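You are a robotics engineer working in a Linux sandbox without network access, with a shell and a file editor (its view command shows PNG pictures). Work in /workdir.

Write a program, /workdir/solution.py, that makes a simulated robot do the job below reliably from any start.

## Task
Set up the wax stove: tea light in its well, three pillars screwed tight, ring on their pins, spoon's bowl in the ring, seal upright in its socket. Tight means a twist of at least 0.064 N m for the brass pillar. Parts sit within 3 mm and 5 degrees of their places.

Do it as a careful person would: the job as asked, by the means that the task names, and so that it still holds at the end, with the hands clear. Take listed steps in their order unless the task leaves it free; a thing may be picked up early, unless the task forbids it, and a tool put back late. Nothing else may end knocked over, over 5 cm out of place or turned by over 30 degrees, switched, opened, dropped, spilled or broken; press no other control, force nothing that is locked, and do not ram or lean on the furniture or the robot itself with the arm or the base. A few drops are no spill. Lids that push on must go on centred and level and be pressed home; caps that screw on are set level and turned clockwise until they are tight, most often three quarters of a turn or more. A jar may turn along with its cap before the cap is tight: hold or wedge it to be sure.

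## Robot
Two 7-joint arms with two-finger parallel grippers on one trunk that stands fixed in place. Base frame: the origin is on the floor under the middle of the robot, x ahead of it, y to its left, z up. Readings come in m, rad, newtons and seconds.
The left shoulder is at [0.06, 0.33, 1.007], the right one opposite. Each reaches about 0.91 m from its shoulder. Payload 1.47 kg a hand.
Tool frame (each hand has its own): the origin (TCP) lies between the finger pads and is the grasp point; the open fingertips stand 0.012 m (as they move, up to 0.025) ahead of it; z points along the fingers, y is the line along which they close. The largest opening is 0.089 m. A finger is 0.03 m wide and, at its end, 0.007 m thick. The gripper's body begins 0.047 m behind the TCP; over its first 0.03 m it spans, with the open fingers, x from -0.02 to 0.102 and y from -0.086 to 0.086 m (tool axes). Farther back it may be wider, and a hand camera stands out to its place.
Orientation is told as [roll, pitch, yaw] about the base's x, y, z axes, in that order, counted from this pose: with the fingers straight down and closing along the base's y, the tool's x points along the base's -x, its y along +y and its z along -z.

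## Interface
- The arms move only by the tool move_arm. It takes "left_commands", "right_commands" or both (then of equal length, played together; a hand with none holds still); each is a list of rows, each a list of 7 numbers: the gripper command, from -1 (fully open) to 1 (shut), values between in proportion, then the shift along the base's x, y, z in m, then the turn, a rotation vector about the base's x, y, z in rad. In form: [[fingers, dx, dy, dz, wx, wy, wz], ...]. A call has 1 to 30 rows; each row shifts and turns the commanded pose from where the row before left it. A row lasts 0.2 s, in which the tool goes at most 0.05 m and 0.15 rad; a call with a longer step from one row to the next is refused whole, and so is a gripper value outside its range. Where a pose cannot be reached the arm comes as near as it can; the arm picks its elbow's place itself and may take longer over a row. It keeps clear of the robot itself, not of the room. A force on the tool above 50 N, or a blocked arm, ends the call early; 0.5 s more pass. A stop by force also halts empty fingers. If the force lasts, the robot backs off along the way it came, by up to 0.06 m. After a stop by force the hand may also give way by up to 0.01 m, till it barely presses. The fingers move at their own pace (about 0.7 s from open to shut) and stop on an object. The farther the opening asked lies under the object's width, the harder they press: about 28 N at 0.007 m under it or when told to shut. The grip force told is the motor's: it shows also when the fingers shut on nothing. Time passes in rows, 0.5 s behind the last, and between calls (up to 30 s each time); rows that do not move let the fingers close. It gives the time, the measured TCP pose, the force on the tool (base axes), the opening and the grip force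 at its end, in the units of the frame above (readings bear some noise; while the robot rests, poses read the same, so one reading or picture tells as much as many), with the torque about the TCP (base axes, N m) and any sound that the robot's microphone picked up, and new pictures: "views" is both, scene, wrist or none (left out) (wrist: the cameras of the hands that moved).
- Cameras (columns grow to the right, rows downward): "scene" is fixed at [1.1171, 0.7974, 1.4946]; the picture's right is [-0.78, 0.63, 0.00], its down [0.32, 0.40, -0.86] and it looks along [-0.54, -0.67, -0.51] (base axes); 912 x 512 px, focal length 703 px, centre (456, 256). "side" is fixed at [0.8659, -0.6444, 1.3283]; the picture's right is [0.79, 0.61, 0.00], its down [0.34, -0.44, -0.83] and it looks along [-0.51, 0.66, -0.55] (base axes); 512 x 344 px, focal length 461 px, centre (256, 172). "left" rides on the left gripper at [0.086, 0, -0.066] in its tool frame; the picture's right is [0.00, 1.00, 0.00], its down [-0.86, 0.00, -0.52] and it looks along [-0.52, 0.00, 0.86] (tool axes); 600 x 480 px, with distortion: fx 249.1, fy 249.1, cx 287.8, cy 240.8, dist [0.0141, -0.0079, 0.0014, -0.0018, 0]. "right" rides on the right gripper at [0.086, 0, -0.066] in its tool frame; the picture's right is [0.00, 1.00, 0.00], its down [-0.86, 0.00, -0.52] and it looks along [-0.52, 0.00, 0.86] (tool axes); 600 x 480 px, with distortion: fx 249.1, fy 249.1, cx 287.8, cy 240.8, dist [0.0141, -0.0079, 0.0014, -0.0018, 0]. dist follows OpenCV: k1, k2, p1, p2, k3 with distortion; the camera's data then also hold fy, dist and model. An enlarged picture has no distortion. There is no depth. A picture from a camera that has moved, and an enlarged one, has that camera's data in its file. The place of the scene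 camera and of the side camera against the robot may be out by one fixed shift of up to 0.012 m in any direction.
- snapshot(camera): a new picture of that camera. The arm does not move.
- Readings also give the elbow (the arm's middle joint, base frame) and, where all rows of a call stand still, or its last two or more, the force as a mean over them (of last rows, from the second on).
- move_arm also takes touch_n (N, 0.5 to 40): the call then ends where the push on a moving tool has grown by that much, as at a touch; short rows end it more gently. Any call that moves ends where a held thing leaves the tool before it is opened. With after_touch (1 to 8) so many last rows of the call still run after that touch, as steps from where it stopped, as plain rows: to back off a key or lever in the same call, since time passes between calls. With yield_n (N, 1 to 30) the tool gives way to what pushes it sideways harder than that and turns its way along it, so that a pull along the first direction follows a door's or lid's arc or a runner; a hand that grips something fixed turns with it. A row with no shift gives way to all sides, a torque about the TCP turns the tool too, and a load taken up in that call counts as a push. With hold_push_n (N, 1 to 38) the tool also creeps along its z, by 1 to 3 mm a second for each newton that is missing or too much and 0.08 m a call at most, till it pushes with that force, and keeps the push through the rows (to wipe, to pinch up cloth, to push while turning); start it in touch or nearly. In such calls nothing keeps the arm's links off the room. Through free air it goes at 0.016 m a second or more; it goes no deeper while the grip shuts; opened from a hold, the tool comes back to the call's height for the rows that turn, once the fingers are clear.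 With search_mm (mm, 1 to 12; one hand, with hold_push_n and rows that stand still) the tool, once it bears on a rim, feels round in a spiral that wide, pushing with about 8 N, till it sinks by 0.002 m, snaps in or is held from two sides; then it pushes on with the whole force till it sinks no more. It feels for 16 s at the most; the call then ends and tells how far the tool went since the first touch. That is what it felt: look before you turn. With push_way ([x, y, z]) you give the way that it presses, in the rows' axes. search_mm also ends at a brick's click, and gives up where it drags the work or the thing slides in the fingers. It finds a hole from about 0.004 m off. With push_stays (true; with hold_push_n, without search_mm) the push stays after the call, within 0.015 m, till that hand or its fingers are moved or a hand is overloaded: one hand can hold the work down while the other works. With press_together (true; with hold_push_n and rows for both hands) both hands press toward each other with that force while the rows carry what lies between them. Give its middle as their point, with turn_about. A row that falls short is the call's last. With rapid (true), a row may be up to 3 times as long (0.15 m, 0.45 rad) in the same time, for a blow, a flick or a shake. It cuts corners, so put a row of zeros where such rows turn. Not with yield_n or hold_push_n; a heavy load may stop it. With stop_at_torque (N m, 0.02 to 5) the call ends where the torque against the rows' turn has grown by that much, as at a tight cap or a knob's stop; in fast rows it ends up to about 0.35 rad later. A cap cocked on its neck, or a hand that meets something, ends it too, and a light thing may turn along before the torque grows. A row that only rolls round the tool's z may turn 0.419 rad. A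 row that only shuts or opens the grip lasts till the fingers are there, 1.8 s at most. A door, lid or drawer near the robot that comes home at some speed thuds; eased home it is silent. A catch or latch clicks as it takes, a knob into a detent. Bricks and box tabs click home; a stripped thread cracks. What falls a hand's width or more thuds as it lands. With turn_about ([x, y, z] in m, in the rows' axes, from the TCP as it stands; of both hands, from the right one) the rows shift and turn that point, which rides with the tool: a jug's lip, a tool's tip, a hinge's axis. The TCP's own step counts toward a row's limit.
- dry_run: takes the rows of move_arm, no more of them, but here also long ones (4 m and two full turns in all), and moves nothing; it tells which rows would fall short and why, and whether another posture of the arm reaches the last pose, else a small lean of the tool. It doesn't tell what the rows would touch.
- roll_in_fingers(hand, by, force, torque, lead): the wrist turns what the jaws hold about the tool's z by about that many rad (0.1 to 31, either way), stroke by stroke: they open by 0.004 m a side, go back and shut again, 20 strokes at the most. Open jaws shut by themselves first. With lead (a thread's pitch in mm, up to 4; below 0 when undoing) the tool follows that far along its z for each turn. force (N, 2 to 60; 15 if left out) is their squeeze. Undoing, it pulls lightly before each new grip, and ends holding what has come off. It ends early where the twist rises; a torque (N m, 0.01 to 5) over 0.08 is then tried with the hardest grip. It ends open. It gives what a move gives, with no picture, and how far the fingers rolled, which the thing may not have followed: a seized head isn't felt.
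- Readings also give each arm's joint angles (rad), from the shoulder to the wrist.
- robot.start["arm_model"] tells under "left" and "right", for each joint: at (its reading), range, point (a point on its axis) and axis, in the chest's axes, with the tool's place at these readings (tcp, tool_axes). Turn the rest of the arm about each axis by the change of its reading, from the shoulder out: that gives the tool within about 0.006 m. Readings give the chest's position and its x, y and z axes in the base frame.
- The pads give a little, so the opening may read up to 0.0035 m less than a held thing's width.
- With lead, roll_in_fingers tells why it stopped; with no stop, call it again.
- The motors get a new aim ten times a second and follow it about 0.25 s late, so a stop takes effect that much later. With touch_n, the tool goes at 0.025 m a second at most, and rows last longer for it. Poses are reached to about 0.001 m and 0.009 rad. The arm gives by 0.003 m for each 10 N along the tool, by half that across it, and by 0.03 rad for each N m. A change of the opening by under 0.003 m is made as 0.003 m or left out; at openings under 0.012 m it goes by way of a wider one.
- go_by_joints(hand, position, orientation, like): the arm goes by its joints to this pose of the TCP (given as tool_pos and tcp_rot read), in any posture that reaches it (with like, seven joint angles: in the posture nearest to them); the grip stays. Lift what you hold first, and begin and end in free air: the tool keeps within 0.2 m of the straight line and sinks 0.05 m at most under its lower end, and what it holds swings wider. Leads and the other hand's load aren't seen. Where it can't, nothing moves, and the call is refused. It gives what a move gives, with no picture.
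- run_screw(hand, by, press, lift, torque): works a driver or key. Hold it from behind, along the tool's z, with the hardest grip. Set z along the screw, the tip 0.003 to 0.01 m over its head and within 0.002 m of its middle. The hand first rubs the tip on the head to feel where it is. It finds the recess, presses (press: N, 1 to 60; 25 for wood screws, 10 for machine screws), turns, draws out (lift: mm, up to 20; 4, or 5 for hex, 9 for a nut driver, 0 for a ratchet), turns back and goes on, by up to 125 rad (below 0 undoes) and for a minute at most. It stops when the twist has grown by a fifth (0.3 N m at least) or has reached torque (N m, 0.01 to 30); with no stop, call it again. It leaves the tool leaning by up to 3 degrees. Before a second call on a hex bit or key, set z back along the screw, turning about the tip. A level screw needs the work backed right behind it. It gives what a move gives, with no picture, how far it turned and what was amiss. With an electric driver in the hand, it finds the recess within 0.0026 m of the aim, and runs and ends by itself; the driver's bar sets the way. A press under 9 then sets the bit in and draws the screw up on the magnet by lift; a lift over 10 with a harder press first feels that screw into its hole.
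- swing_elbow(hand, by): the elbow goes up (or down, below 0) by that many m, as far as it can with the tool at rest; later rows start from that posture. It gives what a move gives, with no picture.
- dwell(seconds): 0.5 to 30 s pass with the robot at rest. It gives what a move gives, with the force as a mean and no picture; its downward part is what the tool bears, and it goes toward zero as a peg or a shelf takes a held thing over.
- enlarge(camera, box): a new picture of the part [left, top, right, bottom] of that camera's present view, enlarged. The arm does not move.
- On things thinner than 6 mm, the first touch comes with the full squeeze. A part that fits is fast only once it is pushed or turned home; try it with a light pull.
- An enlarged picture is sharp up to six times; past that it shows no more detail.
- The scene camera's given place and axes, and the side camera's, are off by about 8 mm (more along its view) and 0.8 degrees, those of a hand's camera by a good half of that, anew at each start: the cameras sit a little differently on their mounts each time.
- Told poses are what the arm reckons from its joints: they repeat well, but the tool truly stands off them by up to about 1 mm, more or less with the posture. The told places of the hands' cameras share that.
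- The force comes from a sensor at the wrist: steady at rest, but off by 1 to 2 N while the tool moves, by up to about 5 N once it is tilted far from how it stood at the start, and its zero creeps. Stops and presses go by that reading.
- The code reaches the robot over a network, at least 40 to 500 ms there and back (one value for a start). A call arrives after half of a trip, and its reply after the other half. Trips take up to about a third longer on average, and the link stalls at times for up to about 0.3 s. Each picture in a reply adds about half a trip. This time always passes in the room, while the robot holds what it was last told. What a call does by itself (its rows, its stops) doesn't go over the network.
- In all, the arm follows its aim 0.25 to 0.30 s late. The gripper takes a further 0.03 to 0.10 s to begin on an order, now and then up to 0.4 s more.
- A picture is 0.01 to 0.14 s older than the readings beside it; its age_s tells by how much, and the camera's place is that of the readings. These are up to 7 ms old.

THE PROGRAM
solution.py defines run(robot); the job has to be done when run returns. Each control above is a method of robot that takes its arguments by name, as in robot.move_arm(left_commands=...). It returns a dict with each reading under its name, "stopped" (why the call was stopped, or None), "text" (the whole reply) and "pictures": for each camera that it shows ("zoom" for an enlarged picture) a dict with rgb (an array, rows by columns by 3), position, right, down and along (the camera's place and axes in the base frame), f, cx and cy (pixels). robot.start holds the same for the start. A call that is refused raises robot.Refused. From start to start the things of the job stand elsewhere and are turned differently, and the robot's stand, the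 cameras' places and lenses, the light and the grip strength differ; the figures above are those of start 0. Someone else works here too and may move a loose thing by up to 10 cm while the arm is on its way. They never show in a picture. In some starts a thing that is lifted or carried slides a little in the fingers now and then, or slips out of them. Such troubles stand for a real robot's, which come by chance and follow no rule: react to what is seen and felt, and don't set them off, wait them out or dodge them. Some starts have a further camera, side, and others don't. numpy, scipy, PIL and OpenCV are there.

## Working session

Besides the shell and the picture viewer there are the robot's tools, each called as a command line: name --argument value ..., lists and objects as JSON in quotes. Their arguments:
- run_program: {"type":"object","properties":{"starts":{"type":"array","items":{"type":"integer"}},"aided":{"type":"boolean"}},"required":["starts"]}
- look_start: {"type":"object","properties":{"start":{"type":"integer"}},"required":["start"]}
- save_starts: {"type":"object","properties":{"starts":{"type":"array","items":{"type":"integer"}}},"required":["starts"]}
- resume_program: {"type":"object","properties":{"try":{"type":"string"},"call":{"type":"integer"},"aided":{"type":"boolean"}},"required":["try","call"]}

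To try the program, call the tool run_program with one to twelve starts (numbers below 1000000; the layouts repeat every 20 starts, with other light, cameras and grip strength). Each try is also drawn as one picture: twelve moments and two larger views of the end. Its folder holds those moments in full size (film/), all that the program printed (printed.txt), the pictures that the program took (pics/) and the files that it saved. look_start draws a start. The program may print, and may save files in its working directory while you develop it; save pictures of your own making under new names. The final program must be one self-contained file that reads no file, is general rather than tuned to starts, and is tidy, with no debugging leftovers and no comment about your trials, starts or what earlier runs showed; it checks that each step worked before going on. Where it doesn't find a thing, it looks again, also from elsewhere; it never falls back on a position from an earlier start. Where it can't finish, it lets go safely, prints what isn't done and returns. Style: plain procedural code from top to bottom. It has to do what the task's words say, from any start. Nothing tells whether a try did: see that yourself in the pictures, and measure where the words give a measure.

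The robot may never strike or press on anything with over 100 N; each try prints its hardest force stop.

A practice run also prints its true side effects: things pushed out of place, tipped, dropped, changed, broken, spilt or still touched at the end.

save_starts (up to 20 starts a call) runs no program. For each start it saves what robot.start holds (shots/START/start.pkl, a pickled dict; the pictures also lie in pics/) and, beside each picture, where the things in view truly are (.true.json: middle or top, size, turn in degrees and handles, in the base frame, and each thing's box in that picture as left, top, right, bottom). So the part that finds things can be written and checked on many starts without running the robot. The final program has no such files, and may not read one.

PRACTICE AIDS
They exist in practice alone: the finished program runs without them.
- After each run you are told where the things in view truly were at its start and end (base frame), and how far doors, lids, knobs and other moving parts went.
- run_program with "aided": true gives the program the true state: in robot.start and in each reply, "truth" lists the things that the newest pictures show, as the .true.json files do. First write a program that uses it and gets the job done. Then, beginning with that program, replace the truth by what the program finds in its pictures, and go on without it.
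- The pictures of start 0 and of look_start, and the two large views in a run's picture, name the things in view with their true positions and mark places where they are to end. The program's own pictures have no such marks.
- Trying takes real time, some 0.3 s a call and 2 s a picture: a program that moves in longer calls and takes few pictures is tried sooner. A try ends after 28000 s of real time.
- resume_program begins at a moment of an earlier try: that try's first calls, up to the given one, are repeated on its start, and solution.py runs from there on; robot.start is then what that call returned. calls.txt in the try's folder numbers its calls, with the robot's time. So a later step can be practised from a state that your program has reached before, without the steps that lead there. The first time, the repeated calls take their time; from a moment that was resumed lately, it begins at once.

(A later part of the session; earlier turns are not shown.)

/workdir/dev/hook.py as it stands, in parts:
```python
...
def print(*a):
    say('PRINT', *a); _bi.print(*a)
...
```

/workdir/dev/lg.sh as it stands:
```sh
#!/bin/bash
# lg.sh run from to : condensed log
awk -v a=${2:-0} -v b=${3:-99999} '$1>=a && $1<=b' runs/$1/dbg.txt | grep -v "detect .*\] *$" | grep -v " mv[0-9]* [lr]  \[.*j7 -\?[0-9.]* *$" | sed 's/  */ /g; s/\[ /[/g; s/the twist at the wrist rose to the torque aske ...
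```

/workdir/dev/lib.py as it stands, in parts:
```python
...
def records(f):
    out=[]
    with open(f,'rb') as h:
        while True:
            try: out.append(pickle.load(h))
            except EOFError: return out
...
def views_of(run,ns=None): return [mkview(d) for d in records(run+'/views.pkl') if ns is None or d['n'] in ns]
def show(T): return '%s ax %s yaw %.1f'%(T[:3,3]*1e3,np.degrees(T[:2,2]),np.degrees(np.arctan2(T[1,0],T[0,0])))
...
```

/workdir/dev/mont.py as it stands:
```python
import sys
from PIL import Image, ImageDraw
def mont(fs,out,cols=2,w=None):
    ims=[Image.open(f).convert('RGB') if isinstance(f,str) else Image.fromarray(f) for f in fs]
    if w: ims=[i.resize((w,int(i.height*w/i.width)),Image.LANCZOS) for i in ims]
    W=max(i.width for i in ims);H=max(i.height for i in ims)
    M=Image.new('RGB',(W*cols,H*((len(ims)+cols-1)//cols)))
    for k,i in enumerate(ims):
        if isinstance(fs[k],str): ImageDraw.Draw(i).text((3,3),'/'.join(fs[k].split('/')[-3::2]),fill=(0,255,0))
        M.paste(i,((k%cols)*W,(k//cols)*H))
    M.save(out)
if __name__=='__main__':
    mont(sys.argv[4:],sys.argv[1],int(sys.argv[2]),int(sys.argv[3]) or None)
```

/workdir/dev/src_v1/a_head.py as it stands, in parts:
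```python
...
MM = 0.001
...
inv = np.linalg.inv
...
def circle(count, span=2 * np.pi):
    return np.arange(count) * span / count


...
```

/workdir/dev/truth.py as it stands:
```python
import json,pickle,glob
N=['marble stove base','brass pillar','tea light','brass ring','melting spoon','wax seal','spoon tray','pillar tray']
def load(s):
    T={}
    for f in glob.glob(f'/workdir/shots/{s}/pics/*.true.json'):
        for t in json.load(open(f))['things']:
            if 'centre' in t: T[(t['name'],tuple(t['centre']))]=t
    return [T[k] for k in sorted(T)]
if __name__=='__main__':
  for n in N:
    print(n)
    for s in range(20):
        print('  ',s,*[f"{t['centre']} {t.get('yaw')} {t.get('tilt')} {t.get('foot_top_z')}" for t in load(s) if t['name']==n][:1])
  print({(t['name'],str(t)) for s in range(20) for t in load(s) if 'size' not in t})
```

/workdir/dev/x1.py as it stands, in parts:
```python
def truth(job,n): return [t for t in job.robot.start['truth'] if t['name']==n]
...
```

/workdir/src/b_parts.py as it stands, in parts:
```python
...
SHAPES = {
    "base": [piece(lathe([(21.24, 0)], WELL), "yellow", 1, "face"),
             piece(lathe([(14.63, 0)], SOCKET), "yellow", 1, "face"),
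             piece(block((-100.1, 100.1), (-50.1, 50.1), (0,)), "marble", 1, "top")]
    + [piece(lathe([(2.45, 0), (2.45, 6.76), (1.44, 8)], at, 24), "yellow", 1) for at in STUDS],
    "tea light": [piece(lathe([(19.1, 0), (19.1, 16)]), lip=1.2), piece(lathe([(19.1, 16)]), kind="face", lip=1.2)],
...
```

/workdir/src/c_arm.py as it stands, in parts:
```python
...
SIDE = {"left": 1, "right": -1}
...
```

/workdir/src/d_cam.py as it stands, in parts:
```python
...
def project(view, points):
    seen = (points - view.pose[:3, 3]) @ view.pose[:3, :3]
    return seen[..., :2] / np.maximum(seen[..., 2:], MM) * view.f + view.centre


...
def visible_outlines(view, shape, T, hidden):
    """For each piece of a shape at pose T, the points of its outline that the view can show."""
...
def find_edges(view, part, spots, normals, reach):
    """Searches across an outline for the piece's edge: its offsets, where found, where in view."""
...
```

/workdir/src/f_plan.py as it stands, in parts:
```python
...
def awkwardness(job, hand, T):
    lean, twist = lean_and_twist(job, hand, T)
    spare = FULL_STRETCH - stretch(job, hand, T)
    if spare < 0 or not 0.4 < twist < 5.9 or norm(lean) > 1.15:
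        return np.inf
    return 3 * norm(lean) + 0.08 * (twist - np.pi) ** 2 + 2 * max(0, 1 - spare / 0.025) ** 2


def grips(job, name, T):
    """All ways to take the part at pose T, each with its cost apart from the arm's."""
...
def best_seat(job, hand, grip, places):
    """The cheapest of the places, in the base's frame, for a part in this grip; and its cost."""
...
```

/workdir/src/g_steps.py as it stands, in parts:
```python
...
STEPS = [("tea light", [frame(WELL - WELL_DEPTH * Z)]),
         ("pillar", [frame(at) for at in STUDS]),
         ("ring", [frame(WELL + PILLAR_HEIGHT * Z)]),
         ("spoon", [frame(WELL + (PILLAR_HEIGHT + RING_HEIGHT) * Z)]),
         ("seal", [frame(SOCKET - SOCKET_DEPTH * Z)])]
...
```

```bash
cd /workdir && dev/lg.sh 010_start59 628 925 200 | grep -v "fit base\|detect"
```

```text
 628.2 fit tea light [244, 247] [636.9 49.2 777.3] [-1. 0.] yaw 22.7 q 0.00 moved [0. 0. 0.] ERR [0.8 0.2 0.3] t1
 628.2 fit pillar [244, 247] [659.9 31.7 782.8] [-1. 0.] yaw -97.3 q 0.00 moved [0. 0. 0.] ERR [0.4 0.7 0.3] t1
 628.2 fit pillar [244, 247] [610.1 38.1 781.9] [-1. 0.] yaw -97.3 q 0.00 moved [0. 0. 0.] ERR [-0.5 0.1 0.4] t1
 628.2 fit pillar [244, 247] [640.5 78. 782.3] [-1.1 0.1] yaw -17.2 q 0.91 moved [-0. 0. -0.1] ERR [-0. 0.1 -0.2] t1
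 628.2 fit ring [244, 247] [636.1 49.8 832.5] [-1. 0.2] yaw 112.4 q 0.94 moved [0.2 0.5 -0.3] ERR [0. -0.2 -0. ] t1
 628.2 BRING spoon after call 247
 637.2 PLAN spoon right 0.6s cost 5.3 open 26 held [-77.9 -0.6 16.5] [5.3 11.8] yaw -0.0 seat [-42. 0. 57.5] ax [0. 0.] yaw 160.2 lean 0.00 tw 4.70 st 0.420 lean 0.23 tw 1.14 st 0.544
 650.6 fit spoon [258] [544.3 -205.1 772.2] [-12.8 -7.2] yaw -83.7 q 0.81 moved [-0.2 -0.3 -0. ] ERR [0.4 0.1 -0.9] t15
 650.6 fit spoon [250, 253, 258] [544.4 -204.9 772.1] [-12.5 -6.8] yaw -83.7 q 0.84 moved [-0.1 -0.1 -0.1] ERR [0.4 0.2 -0.7] t15
 655.8 #259 mv10 r touch_n=3 [552. -282.1 788.1] F [-0.1, -0.2, 0.1] gap 25.5 
 657.0 fit spoon [261] [544.4 -204.8 772.2] [-12.9 -7. ] yaw -83.6 q 0.81 moved [-0. 0.1 0.1] ERR [0.5 0.4 -0.8] t15
 657.0 fit spoon [250, 253, 258, 261] [544.4 -205. 772.2] [-12.8 -6.9] yaw -83.6 q 0.83 moved [0. -0. 0.1] ERR [0.5 0.2 -0.7] t15
 661.3 TRUE in hand spoon [-34.9 -0.3 21. ] est [-35.4 -0.9 22. ] tilt 15 z 0.885 call 264
 671.1 load [269] [-77.6 -0.3 16. ] [5.6 13.6] yaw -0.3 -> [-77.6 -0.6 16. ] ax [5.5 13.1] yaw -0.1 q 0.95 max 0.95 slid 0.5 ERR [-0.2 0.1 -0.3] t1
 673.7 #270 mv4 r touch_n=3 [565.4 79.4 882.7] F [0.1, 0.2, -0.4] gap 12.4 
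 674.8 load [272] [-77.6 -0.6 16. ] [5.5 13.1] yaw -0.1 -> [-77.6 -0.7 16.1] ax [5.6 13.3] yaw -0.0 q 0.97 max 0.97 slid 0.2 ERR [0.5 0.4 -0.7] t1
 678.3 load [276] [-77.6 -0.7 16.1] [5.6 13.3] yaw -0.0 -> [-77.6 -0.7 16.1] ax [5.5 13.6] yaw -0.0 q 0.97 max 0.97 slid 0.2 ERR [-0.4 -0.3 -0.5] t1
 680.4 #277 mv3 r touch_n=3 [565.4 79.2 883.1] F [-0.1, 0.6, 0.1] gap 12.4 
 681.6 load [279] [-77.6 -0.7 16.1] [5.5 13.6] yaw -0.0 -> [-77.6 -0.8 16.1] ax [5.5 13.3] yaw 0.1 q 0.99 max 0.99 slid 0.2 ERR [-0.5 0.5 -0.3] t1
 681.6 PRINT Setback: the spoon did not go down into its place
 699.3 #284 mv27 r touch_n=3 [553.3 -282.5 789.8] F [0.2, 0.1, -0.6] gap 12.4 row 27: TOUCH
 702.1 BRING spoon after call 286
 712.0 PLAN spoon right 0.6s cost 5.4 open 26 held [-77.9 -0.7 16.3] [5.5 12.9] yaw 0.0 seat [-42. 0. 57.5] ax [0. 0.] yaw 160.2 lean 0.00 tw 4.68 st 0.421 lean 0.25 tw 1.14 st 0.540
 723.4 fit spoon [298] [544.5 -205.7 772.3] [-12.8 -7.4] yaw -82.7 q 0.81 moved [0.1 0.1 0.6] ERR [0.2 0.6 -0.8] t15
 723.4 fit spoon [290, 293, 298] [544.5 -205.7 772.3] [-12.8 -7.3] yaw -82.7 q 0.82 moved [0.1 0.1 0.5] ERR [0.2 0.6 -0.7] t15
 728.3 #299 mv10 r touch_n=3 [553.3 -283.5 788.1] F [-0.2, 0.1, -0.3] gap 25.5 
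 729.5 fit spoon [301] [544.5 -205.7 772.1] [-12.9 -7.2] yaw -82.7 q 0.82 moved [0. -0.1 -0.2] ERR [0.3 0.5 -0.8] t15
 729.5 fit spoon [290, 293, 298, 301] [544.5 -205.7 772.2] [-12.9 -7.3] yaw -82.7 q 0.81 moved [-0. 0. -0.1] ERR [0.2 0.6 -0.8] t15
 734.0 TRUE in hand spoon [-36.6 -0.8 21.3] est [-36.3 -1.3 22.3] tilt 15 z 0.884 call 304
 743.8 load [309] [-78.4 -1. 16.2] [5.6 14.1] yaw 0.2 -> [-78.4 -0.9 16. ] ax [5.5 13.7] yaw 0.1 q 1.00 max 1.00 slid 0.4 ERR [0. -0.1 -0.4] t1
 746.4 #310 mv4 r touch_n=3 [564.9 80. 882.1] F [0.2, 0.3, -0.1] gap 12.4 
 747.6 load [312] [-78.4 -0.9 16. ] [5.5 13.7] yaw 0.1 -> [-78.4 -0.8 16.1] ax [5.6 13.8] yaw 0.1 q 0.97 max 0.97 slid 0.2 ERR [-0.1 -0.1 -1.2] t1
 751.0 load [316] [-78.4 -0.8 16.1] [5.6 13.8] yaw 0.1 -> [-78.4 -0.8 16.1] ax [5.6 13.9] yaw 0.1 q 0.97 max 0.97 slid 0.1 ERR [0.2 0.3 -0.4] t1
 753.1 #317 mv3 r touch_n=3 [565.4 79. 882.3] F [-0.2, 0.0, -0.2] gap 12.4 
 754.3 load [319] [-78.4 -0.8 16.1] [5.6 13.9] yaw 0.1 -> [-78.4 -0.8 16.1] ax [5.6 13.6] yaw 0.1 q 0.96 max 0.96 slid 0.1 ERR [0.3 0.1 -0.7] t1
 754.3 PRINT Setback: the spoon did not go down into its place
 770.6 #324 mv27 r touch_n=3 [552.5 -284.4 788.3] F [0.0, -0.3, 0.9] gap 12.4 row 27: TOUCH
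 773.3 BRING spoon after call 326
 781.8 PLAN spoon right 0.4s cost 5.1 open 26 held [-77.9 -0.6 16.4] [5.5 10.9] yaw -0.0 seat [-42. 0. 57.5] ax [0. 0.] yaw 160.2 lean 0.00 tw 4.68 st 0.420 lean 0.21 tw 1.14 st 0.548
 791.4 fit spoon [338] [543. -206.5 772.3] [-11.4 -7.2] yaw -82.7 q 0.82 moved [-0.4 0.1 0.2] ERR [-0.2 0.8 -0.7] t14
 791.4 fit spoon [330, 333, 338] [543.1 -206.5 772.3] [-11.4 -7.3] yaw -82.8 q 0.79 moved [-0.3 0.1 0.1] ERR [-0.2 0.8 -0.9] t14
 796.6 #339 mv10 r touch_n=3 [552. -283.9 787.7] F [0.0, 0.0, -0.2] gap 25.5 
 797.7 fit spoon [341] [543.2 -206.4 772. ] [-11.6 -7.1] yaw -82.7 q 0.82 moved [0.1 0.1 -0.3] ERR [0. 0.8 -1.1] t14
 797.7 fit spoon [330, 333, 338, 341] [543.2 -206.4 772. ] [-11.6 -7.2] yaw -82.7 q 0.79 moved [0. 0.1 -0.2] ERR [-0.1 0.8 -1.1] t14
 801.9 TRUE in hand spoon [-25.1 -3. 131.7] est [-35.8 -1.1 22. ] tilt 14 z 0.767 call 344
 801.9 #344 mv4 r [551. -283.7 898.6] F [0.1, 0.3, -0.2] gap 0.0 row 4: the held thing left the tool; the commanded pose is now the measured one
 801.9 PRINT Setback: the spoon left the fingers
 801.9 BRING spoon after call 344
 813.0 PLAN spoon right 0.6s cost 4.9 open 26 held [103.8 0.6 15.4] [-5.4 -11.4] yaw 180.0 seat [-42. 0. 57.5] ax [0. 0.] yaw -170.1 lean 0.00 tw 1.45 st 0.424 lean 0.21 tw 3.75 st 0.524
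 820.7 fit spoon [356] [545.3 -216.5 772.8] [-11.7 -7.4] yaw -82.1 q 0.97 moved [-0. 0.1 0.7] ERR [0.5 -0.1 -0.3] t14
 820.7 fit spoon [348, 351, 356] [545.3 -216.5 772.3] [-11.4 -7.2] yaw -82.1 q 0.92 moved [-0. 0.1 0.2] ERR [0.5 -0.1 -0.6] t14
 825.9 #357 mv10 r touch_n=3 [558.7 -320.3 786.7] F [0.3, 0.1, 0.2] gap 25.5 
 833.2 fit spoon [365] [545.2 -216.8 772.4] [-11.4 -8.2] yaw -82.1 q 0.88 moved [-0.1 -0.3 0. ] ERR [0.4 -0.4 -1.3] t14
 833.2 fit spoon [348, 351, 356, 365] [545.3 -216.5 772.3] [-11.2 -7.2] yaw -82.1 q 0.90 moved [-0. -0.1 -0.1] ERR [0.5 -0.2 -0.7] t14
 837.5 TRUE in hand spoon [61.1 0.8 21.6] est [61.8 0.9 21.7] tilt 13 z 0.883 call 368
 842.1 load [371] [103.9 0.5 15.7] [-5.6 -11.8] yaw 179.9 -> [103.8 0.6 16. ] ax [-5.5 -11.4] yaw -180.0 q 0.99 max 0.99 slid 0.4 ERR [-0.4 0.5 -1. ] t1
 844.4 #372 mv3 r touch_n=3 [532.8 40.5 884.3] F [-0.3, -0.1, 0.6] gap 12.9 
 845.5 load [374] [103.8 0.6 16. ] [-5.5 -11.4] yaw -180.0 -> [103.8 0.5 15.9] ax [-5.5 -11.7] yaw -180.0 q 0.99 max 0.99 slid 0.2 ERR [0.2 -0.3 -0.9] t1
 849.0 load [378] [103.8 0.5 15.9] [-5.5 -11.7] yaw -180.0 -> [103.8 0.5 16.1] ax [-5.4 -11.4] yaw 180.0 q 0.99 max 0.99 slid 0.3 ERR [0.2 -0. -0.3] t1
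 851.0 #379 mv3 r touch_n=3 [533.9 40.6 884.5] F [-0.2, 0.2, 0.6] gap 12.9 
 852.2 load [381] [103.8 0.5 16.1] [-5.4 -11.4] yaw 180.0 -> [103.8 0.4 16. ] ax [-5.4 -11.7] yaw 180.0 q 0.97 max 0.97 slid 0.3 ERR [0.2 -0.1 -0.6] t1
 852.2 PRINT Setback: the spoon did not go down into its place
 863.0 #384 mv25 r touch_n=3 [558.8 -318.2 787.9] F [0.2, 0.2, 0.8] gap 12.9 row 25: TOUCH
 865.6 BRING spoon after call 386
 874.5 PLAN spoon right 0.5s cost 5.1 open 26 held [-77.9 -0.6 16.5] [5.4 11.5] yaw -0.0 seat [-42. 0. 57.5] ax [0. 0.] yaw 160.2 lean 0.00 tw 4.65 st 0.422 lean 0.22 tw 1.14 st 0.546
 882.4 fit spoon [398] [545.2 -215.4 772.2] [-11.5 -7.4] yaw -82.0 q 0.82 moved [0.2 -0.1 0.7] ERR [0.4 -0.1 -0.8] t14
 882.4 fit spoon [390, 393, 398] [545.1 -215.3 772. ] [-11.5 -7.3] yaw -82.0 q 0.82 moved [0.1 0.1 0.5] ERR [0.4 0.1 -1. ] t14
 887.7 #399 mv10 r touch_n=3 [555.3 -292.6 788.6] F [-0.2, 0.2, 0.5] gap 25.5 
 888.9 fit spoon [401] [544.9 -215. 772.2] [-11.6 -7.3] yaw -81.9 q 0.86 moved [-0.2 0.3 0.2] ERR [0.2 0.4 -0.8] t14
 888.9 fit spoon [390, 393, 398, 401] [545.1 -215.3 772.3] [-11.5 -7.2] yaw -82.0 q 0.82 moved [-0. 0. 0.3] ERR [0.4 0.1 -0.6] t14
 893.1 TRUE in hand spoon [-36.7 -0.9 21.4] est [-36.1 -1.1 22.4] tilt 13 z 0.884 call 404
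 903.0 load [409] [-78.2 -0.6 16.3] [5.6 12.7] yaw -0.0 -> [-78.3 -0.4 17.1] ax [4.9 8.1] yaw 0.1 q 0.98 max 0.98 slid 2.5 ERR [-0.2 0.1 -0.1] t5
 905.5 #410 mv4 r touch_n=3 [565.7 81.2 883.8] F [0.2, 0.2, 0.3] gap 12.4 
 906.7 load [412] [-78.3 -0.4 17.1] [4.9 8.1] yaw 0.1 -> [-78.4 -0.2 17.2] ax [5. 8.2] yaw -0.1 q 0.90 max 0.90 slid 0.3 ERR [-0.1 0.5 -0.1] t1
 907.9 #413 mv1 r touch_n=3 [565.6 81.2 878.9] F [-0.1, -0.1, 0.0] gap 12.4 
 912.3 #415 mv12 r touch_n=3 [565.8 81.5 861.3] F [-0.3, 0.2, 0.7] gap 12.4 row 12: TOUCH
 924.1 fit tea light [422, 425] [637. 49.2 777.4] [-1. 0.] yaw 22.7 q 0.00 moved [0. 0. 0.] ERR [0.8 0.2 0.4] t1
 924.1 fit pillar [422, 425] [659.9 31.6 782.8] [-1. 0.] yaw -97.3 q 0.00 moved [0. 0. 0.] ERR [0.4 0.6 0.3] t1
 924.1 fit pillar [422, 425] [610.1 38. 781.9] [-1. 0.] yaw -97.3 q 0.00 moved [0. 0. 0.] ERR [-0.4 0. 0.4] t1
 924.1 fit pillar [422, 425] [640.6 78. 782.3] [-0.9 0.2] yaw -17.3 q 0.96 moved [0. 0.1 -0.2] ERR [0.1 0.1 -0.2] t1
 924.1 fit ring [422, 425] [636.1 49.8 832.5] [-1. 0.1] yaw 112.4 q 0.93 moved [0.2 0.5 -0.4] ERR [0.1 -0.2 0. ] t1
 924.1 fit spoon [422, 425] [635.9 49.2 839.4] [-0.8 0.3] yaw 152.6 q 0.99 moved [0. -0. -0.5] ERR [0.2 -0.2 -1. ] t1
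 924.1 BRING seal after call 425
```

```bash
cd /workdir && dev/lg.sh 010_start46 617 740 200 | grep -v "fit base"; echo; dev/lg.sh 010_start44 607 626 220;  dev/lg.sh 010_start44 0 78 250 | grep "detect tray"
```

```text
 617.5 fit tea light [247, 250] [498.8 148. 777.8] [-1.3 0.2] yaw 10.4 q 0.88 moved [0.2 -0.1 0.1] ERR [-0.4 -1. 0.8] t1
 617.5 fit pillar [247, 250] [502.6 176.8 782.7] [-1. 0.1] yaw 51.7 q 0.95 moved [0. 0. 0.] ERR [0.1 -0.1 0.2] t1
 617.5 fit pillar [247, 250] [521.3 130.2 783.2] [-1.1 0.2] yaw 41.8 q 0.00 moved [0. 0. 0.] ERR [-0.3 -0.7 0.7] t1
 617.5 fit pillar [247, 250] [471.5 137.3 782.2] [-1.1 0.2] yaw -38.2 q 0.00 moved [0. 0. 0.] ERR [-0. -0.6 0.7] t1
 617.5 fit ring [247, 250] [497.7 148.5 833. ] [-1. 0.4] yaw 112.5 q 0.95 moved [0.2 0.1 -0.2] ERR [-0.4 -0.5 0.5] t1
 617.5 BRING spoon after call 250
 626.8 detect spoon [253, 256] 1.7s [0.93 0.93 0.93 0.37 0.42] [394.9 -168.8 772.7] [-7.7 -1. ] yaw -18.4 ERR [0.2 -0.1 0.1] t8
 626.8 detect seal [253, 256] 1.0s [0.84 0.84 0.48 0.84 0.19] [455.5 -104.6 768.6] [-0. 0.] yaw 0.4 ERR [-0.5 -0.6 1.6] t0
 626.8 PLAN spoon right 0.5s cost 3.1 open 26 held [95.8 0.2 61.6] [21.2 -3.4] yaw -180.0 seat [-42. 0. 57.5] ax [0. 0.] yaw -170.1 lean 0.25 tw 0.60 st 0.436 lean 0.39 tw 4.09 st 0.445
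 636.5 fit spoon [261] [395.1 -168.7 772.5] [-7.5 -0.7] yaw -18.4 q 0.96 moved [0.2 0.1 -0.2] ERR [0.4 0. -0.2] t8
 636.5 fit spoon [253, 256, 261] [395.1 -168.7 772.6] [-8. -0.7] yaw -18.4 q 0.94 moved [0.2 0. -0.1] ERR [0.3 0. 0.2] t8
 640.6 #262 mv9 r touch_n=3 [497.3 -202.9 808.5] F [0.6, -0.5, 0.2] gap 26.5 
 647.3 fit spoon [270] [395.1 -168.7 772.6] [-7.6 -0.7] yaw -18.4 q 0.96 moved [0. 0. -0.] ERR [0.4 -0. -0. ] t8
 647.3 fit spoon [253, 256, 261, 270] [395.1 -168.7 772.6] [-7.8 -0.7] yaw -18.4 q 0.94 moved [0. 0. 0.] ERR [0.3 -0. 0.2] t8
 651.1 TRUE in hand spoon [55.7 0. 48.8] est [56.2 -0.1 48.4] tilt 8 z 0.892 call 273
 658.6 load [277] [96.3 -0.5 62.5] [21.7 -3.1] yaw 179.6 -> [95.9 -0.7 63.4] ax [21.9 -2.8] yaw 179.5 q 0.98 max 0.98 slid 1.1 ERR [1. -0.2 -0.7] t1
 661.5 #278 mv6 r touch_n=3 [384.2 144.7 882.1] F [0.6, -0.8, 0.0] gap 11.6 
 662.6 load [280] [95.9 -0.7 63.4] [21.9 -2.8] yaw 179.5 -> [95.9 -0.6 63.2] ax [21.7 -2.9] yaw 179.5 q 0.99 max 0.99 slid 0.2 ERR [0.3 -0.6 -0.7] t1
 663.6 #281 mv1 r touch_n=3 [384.9 144.4 877.7] F [0.4, -0.4, -0.5] gap 11.6 
 673.4 TRUE in hand spoon [57.3 -0.7 46.1] est [55.7 -0.2 49.1] tilt 5 z 0.837 call 289
 673.4 #289 mv12 r touch_n=3 [384.1 143.8 856.3] F [0.9, -0.3, 1.9] gap 11.6 
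 675.2 #290 mv3 r touch_n=3 [384.3 143.8 881.5] F [0.2, -0.6, 0.1] gap 11.6 
 676.3 load [292] [95.9 -0.6 63.2] [21.7 -2.9] yaw 179.5 -> [98.2 -0.5 57.5] ax [18.1 -3. ] yaw 179.6 q 0.99 max 0.99 slid 7.4 ERR [-0.1 -0.2 -0.3] t4
 677.5 #293 mv1 r touch_n=3 [385.8 144.6 879.7] F [0.5, -0.7, -0.6] gap 11.6 
 687.1 TRUE in hand spoon [58.3 -0.2 43.2] est [57.3 -0.1 46. ] tilt 4 z 0.837 call 301
 687.1 #301 mv12 r touch_n=3 [385.6 144.2 858.1] F [0.1, -0.8, 1.9] gap 11.6 
 688.7 #302 mv3 r touch_n=3 [386. 143.1 882.4] F [0.3, -1.2, -0.2] gap 11.6 
 689.7 load [304] [98.2 -0.5 57.5] [18.1 -3. ] yaw 179.6 -> [100. -0.1 52.5] ax [15. -3.1] yaw 179.8 q 0.98 max 0.98 slid 6.5 ERR [0.5 -0.8 -0.8] t4
 690.9 #305 mv1 r touch_n=3 [386.4 144.5 880. ] F [0.4, -0.7, -0.5] gap 11.6 
 700.6 TRUE in hand spoon [59.3 -0.3 40.6] est [58.4 0.1 43.3] tilt 4 z 0.837 call 313
 700.6 #313 mv12 r touch_n=3 [386.7 143.7 859.2] F [0.8, 0.3, 1.7] gap 11.6 
 703.6 load [317] [100. -0.1 52.5] [15. -3.1] yaw 179.8 -> [101.5 -0.5 47.4] ax [11.8 -2.5] yaw 179.6 q 0.98 max 0.98 slid 6.5 ERR [-0. -0. -1.] t4
 705.8 load [320] [101.5 -0.5 47.4] [11.8 -2.5] yaw 179.6 -> [101.5 -0.5 47.4] ax [11.7 -2.7] yaw 179.6 q 0.97 max 0.97 slid 0.2 ERR [0.3 -0.6 -0.6] t1
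 707.7 #321 mv3 r touch_n=3 [387.8 144.5 885.6] F [0.5, -0.3, 0.1] gap 11.6 
 708.8 load [323] [101.5 -0.5 47.4] [11.7 -2.7] yaw 179.6 -> [101.4 -0.5 47.3] ax [11.6 -2.7] yaw 179.6 q 0.99 max 0.99 slid 0.1 ERR [0.6 -0.1 -0.1] t1
 709.8 #324 mv1 r touch_n=3 [388.5 144.2 880.5] F [-0.1, 0.3, 0.0] gap 11.6 
 715.7 TRUE in hand spoon [60.4 -0.6 37.9] est [59.5 -0.1 40.4] tilt 4 z 0.837 call 328
 715.7 #328 mv12 r touch_n=3 [387.6 144.2 860.1] F [0.5, -0.3, 2.0] gap 12.0 
 717.3 #329 mv3 r touch_n=3 [387.9 144.8 883.9] F [0.2, -0.7, -0.8] gap 12.0 
 718.4 load [331] [101.4 -0.5 47.3] [11.6 -2.7] yaw 179.6 -> [102.7 -0.6 42.2] ax [8.5 -2.5] yaw 179.5 q 0.98 max 0.98 slid 6.4 ERR [-0.1 -0.1 -0.9] t4
 719.5 #332 mv1 r touch_n=3 [389.3 144.1 882.5] F [0.7, 0.2, -0.3] gap 12.0 
 726.1 TRUE in hand spoon [60.8 -0. 35.1] est [60.4 -0.1 37.6] tilt 3 z 0.837 call 336
 726.1 #336 mv12 r touch_n=3 [389.2 144.7 861.4] F [0.3, 0.0, 1.5] gap 12.0 row 12: TOUCH
 738.4 fit tea light [343, 346] [499. 148. 777.7] [-1.3 0.2] yaw 10.6 q 0.88 moved [0.2 -0.2 0.1] ERR [-0.2 -0.9 0.7] t1
 738.4 fit pillar [343, 346] [502.9 176.9 782.6] [-1.1 0.3] yaw 51.9 q 0.95 moved [-0. 0. 0.] ERR [0.3 0.1 0.1] t1
 738.4 fit pillar [343, 346] [521.5 130.3 783.1] [-1.1 0.2] yaw 41.8 q 0.00 moved [0. 0. 0.] ERR [-0. -0.6 0.6] t1
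 738.4 fit pillar [343, 346] [471.8 137.4 782.1] [-1.1 0.2] yaw -38.2 q 0.00 moved [0. 0. 0.] ERR [0.3 -0.4 0.6] t1
 738.4 fit ring [343, 346] [497.4 148.3 832.6] [-0.9 0.4] yaw 112.4 q 0.94 moved [-0.4 -0.2 -0.5] ERR [0.3 0.3 0.1] t1
 738.4 fit spoon [343, 346] [497.5 148.4 839.5] [-1. 0.6] yaw -178.6 q 1.00 moved [-0.1 -0.1 -0.6] ERR [0. 0.4 -0.1] t1
 738.4 BRING seal after call 346

 607.0 fit base [260, 263] [608.1 52.8 782. ] [-0.1 0. ] yaw -93.9 q 1.00 moved [0.5 0. 0.3] ERR [0.1 -0.2 1. ] t0
 607.0 fit tea light [260, 263] [610.9 95. 777. ] [-0. 0.] yaw -53.7 q 1.00 moved [-0.1 0.3 -0. ] ERR [-0.1 -0. 1. ] t0
 607.0 fit pillar [260, 263] [639.9 92.7 782.1] [-0.1 0. ] yaw -93.9 q 0.00 moved [0. 0. 0.] ERR [0.9 -0.3 0.6] t0
 607.0 fit pillar [260, 263] [598.3 120.7 781.9] [-0.1 -0.2] yaw -93.8 q 0.88 moved [0.1 -0. -0. ] ERR [0.3 -0.4 0.4] t0
 607.0 fit pillar [260, 263] [594.8 70.6 782. ] [-0.1 0. ] yaw -3.9 q 0.00 moved [0. 0. 0.] ERR [0.8 -0.4 0.5] t0
 607.0 fit ring [260, 263] [610.7 95.1 832.2] [-0.2 0.1] yaw 26.4 q 0.95 moved [-0.2 0.4 -0.3] ERR [0.7 0.1 0.7] t0
 607.0 BRING spoon after call 263
 614.8 detect spoon [266, 269] 1.9s [0.88 0.88 0.55 0.38 0.31] [502.1 -68.8 772.4] [-2.6 -5.4] yaw -99.7 ERR [1.1 -0.3 -0.7] t5
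 614.8 PRINT Setback: no way was found to take the spoon
 614.8 BRING spoon after call 269
 625.6 detect spoon [272, 275] 1.8s [0.7 0.44 0.43 0.72 0.44] [501.8 -68.8 772.5] [-3.1 -8.9] yaw -99.1 ERR [1.3 0. -3.2] t5
 625.6 PRINT Setback: no way was found to take the spoon
 625.6 BRING spoon after call 275
 39.4 detect tray [25, 28] 1.6s [0.91 0.91 0.45 0.25 0.3 0.31 0.36] [578.6 -183.3 759.9] [0.1 0.1] yaw 87.4 
 77.2 detect tray [47, 50] 1.6s [0.59 0.78 0.25 0.34 0.33 0.37 0.28] [576.9 327.7 758.7] [-0.1 0.1] yaw 72.0 
```

```bash
cd /workdir && dev/lg.sh 010_start59 670 682 200 | grep "fit base"; cat > /tmp/a.py <<'E'
exec(open('dev/lib.py').read())
run='runs/010_start59'
F=[f for f in records(run+'/fits.pkl') if f['name']=='base' and f['views'][0] in (269,272,374,412)]
ims=[]
for f in F:
    v=views_of(run,f['views'])[0]
    im=v.rgb.copy()
    for part,spots,normals in visible_outlines(v,SHAPES['base'],f['T0'],f['hidden']):
        off,found,shown=find_edges(v,part,spots,normals,1.5*MM)
        for p,fo,sh in zip(project(v,spots),found,shown):
            cv2.circle(im,tuple(int(x) for x in p.clip(-99,999)),2,(0,255,0) if fo else (255,0,0) if sh else (0,0,255),-1)
    ims.append(im); print(f['views'],f['q'])
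from PIL import Image
Image.fromarray(np.vstack([np.hstack(ims[:2]),np.hstack(ims[2:4])])).save('/tmp/o.png')
E
python3 /tmp/a.py
```

```text
 671.1 fit base [269] [678.6 43.8 783.1] [-1. 0.] yaw -7.3 q 0.94 moved [0.1 -0.1 0. ] ERR [-0.3 -0.2 0.1] t1
 674.8 fit base [272] [678.6 43.8 783.1] [-1. 0.] yaw -7.3 q 0.00 moved [0. 0. 0.] ERR [-0.3 -0.2 0.1] t1
 678.3 fit base [276] [678.6 43.8 783.1] [-1. 0.] yaw -7.3 q 1.00 moved [-0. -0.1 -0. ] ERR [-0.3 -0.2 0.1] t1
 681.6 fit base [279] [678.6 43.8 783.1] [-1. 0.] yaw -7.3 q 0.00 moved [0. 0. 0.] ERR [-0.3 -0.2 0.1] t1
[269] 0.9375
[272] 0.0
[374] 0.0
[412] 0.8888888888888888
```

View /tmp/o.png

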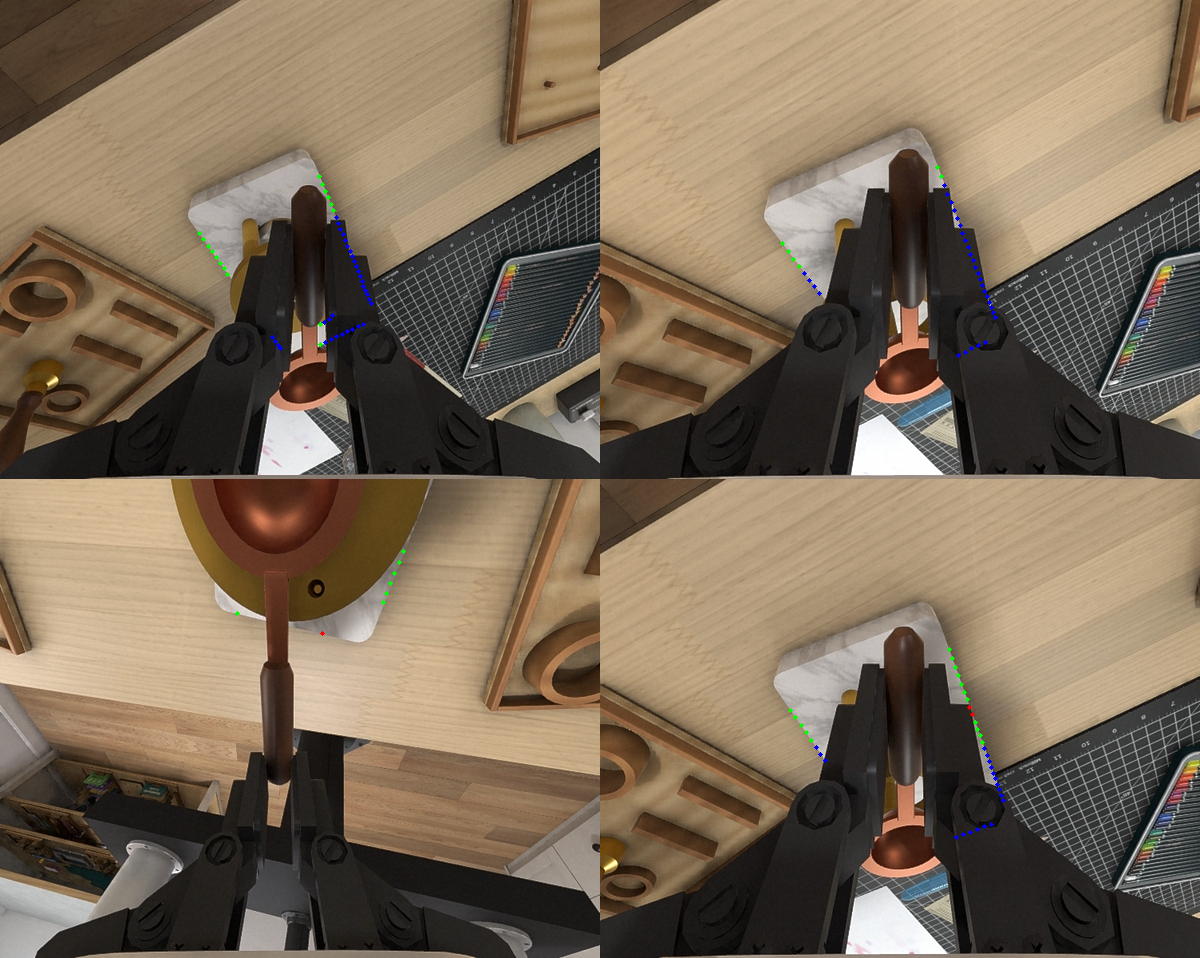

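```bash
cd /workdir && cat > /tmp/a.py <<'E'
exec(open('dev/lib.py').read())
run='runs/010_start44'
S=records(run+'/states.pkl')
job=SimpleNamespace(**[s for s in S if s[0]==269][0][1])
T=job.loose['spoon'][0]; print(show(T)); 
for n,U in job.fixed: print(n,show(U))
print([ (t['name'],t['centre'],t['yaw']) for t in truth(4)])
TOO_COSTLY=4000
G=sorted(grips(job,'spoon',T),key=lambda g:g.cost)
for g in G[:12]:
    print('%.1f'%g.cost,show(g.held),g.width,g.opening,[ '%.1f %.1f'%(awkwardness(job,h,T@inv(g.held)),best_seat(job,h,g,STEPS[3][1])[0]) for h in SIDE])
V=views_of(run,[266,269])
from PIL import Image
Image.fromarray(np.hstack([v.rgb for v in V])).save('/tmp/o.png')
E
python3 /tmp/a.py
```

```text
[502.12 -68.83 772.4 ] ax [-2.61 -5.4 ] yaw -99.7
tray [ 578.57 -183.27  759.87] ax [0.08 0.06] yaw 87.4
tray floor [ 578.57 -183.27  759.87] ax [0.08 0.06] yaw 87.4
fittings [ 578.57 -183.27  759.87] ax [0.08 0.06] yaw -92.6
tray [576.88 327.72 758.71] ax [-0.09  0.14] yaw 72.0
tray floor [576.88 327.72 758.71] ax [-0.09  0.14] yaw 72.0
[('brass pillar', [0.593, 0.265, 0.796], -108.0), ('brass pillar', [0.61, 0.317, 0.796], -108.0), ('brass pillar', [0.627, 0.369, 0.796], -108.0), ('brass ring', [0.608, -0.144, 0.783], -92.0), ('brush cap', [0.75, -0.257, 0.768], 10.0), ('lemon pencil', [0.838, 0.264, 0.769], -119.0), ('marble stove base', [0.609, 0.052, 0.774], -95.0), ('melting spoon', [0.494, -0.11, 0.767], -100.0), ('pillar tray', [0.577, 0.328, 0.767], -108.0), ('spoon tray', [0.578, -0.183, 0.772], -92.0), ('tea light', [0.553, 0.387, 0.775], 42.0), ('wax seal', [0.558, -0.287, 0.801], 68.0)]
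8.5 [ 4.91 -0.02 20.54] ax [5.76 1.65] yaw 0.0 0.0418 0.055799999999999995 ['0.1 55.2', '0.4 54.9']
1600.5 [63.99  0.09 14.56] ax [-5.76 -1.65] yaw -180.0 0.012 0.026000000000000002 ['0.4 0.6', '0.1 0.9']
1601.1 [63.99  0.09 17.56] ax [-5.76 -1.65] yaw -180.0 0.012 0.026000000000000002 ['0.4 0.6', '0.1 0.9']
1601.4 [63.99  0.09 19.06] ax [-5.76 -1.65] yaw -180.0 0.012 0.026000000000000002 ['0.4 0.6', '0.1 0.9']
1601.6 [61.17  0.09  1.84] ax [-19.68  -1.65] yaw -180.0 0.012 0.026000000000000002 ['1.1 1.4', '0.8 1.6']
1601.6 [62.83  0.09 33.5 ] ax [ 8.51 -1.65] yaw -180.0 0.012 0.026000000000000002 ['1.1 0.8', '0.8 1.2']
1601.6 [61.17  0.09  3.34] ax [-19.68  -1.65] yaw -180.0 0.012 0.026000000000000002 ['1.1 1.4', '0.8 1.6']
1601.6 [62.83  0.09 35.  ] ax [ 8.51 -1.65] yaw -180.0 0.012 0.026000000000000002 ['1.1 0.7', '0.8 1.2']
1601.7 [77.92  0.09 16.15] ax [-5.76 -1.65] yaw -180.0 0.012 0.026000000000000002 ['0.4 0.5', '0.1 0.8']
1602.0 [77.92  0.09 17.65] ax [-5.76 -1.65] yaw -180.0 0.012 0.026000000000000002 ['0.4 0.5', '0.1 0.8']
1602.2 [77.92  0.09 13.15] ax [-5.76 -1.65] yaw -180.0 0.012 0.026000000000000002 ['0.4 0.5', '0.1 0.8']
1602.5 [91.84  0.09 14.74] ax [-5.76 -1.65] yaw -180.0 0.012 0.026000000000000002 ['0.4 0.5', '0.1 0.9']
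```

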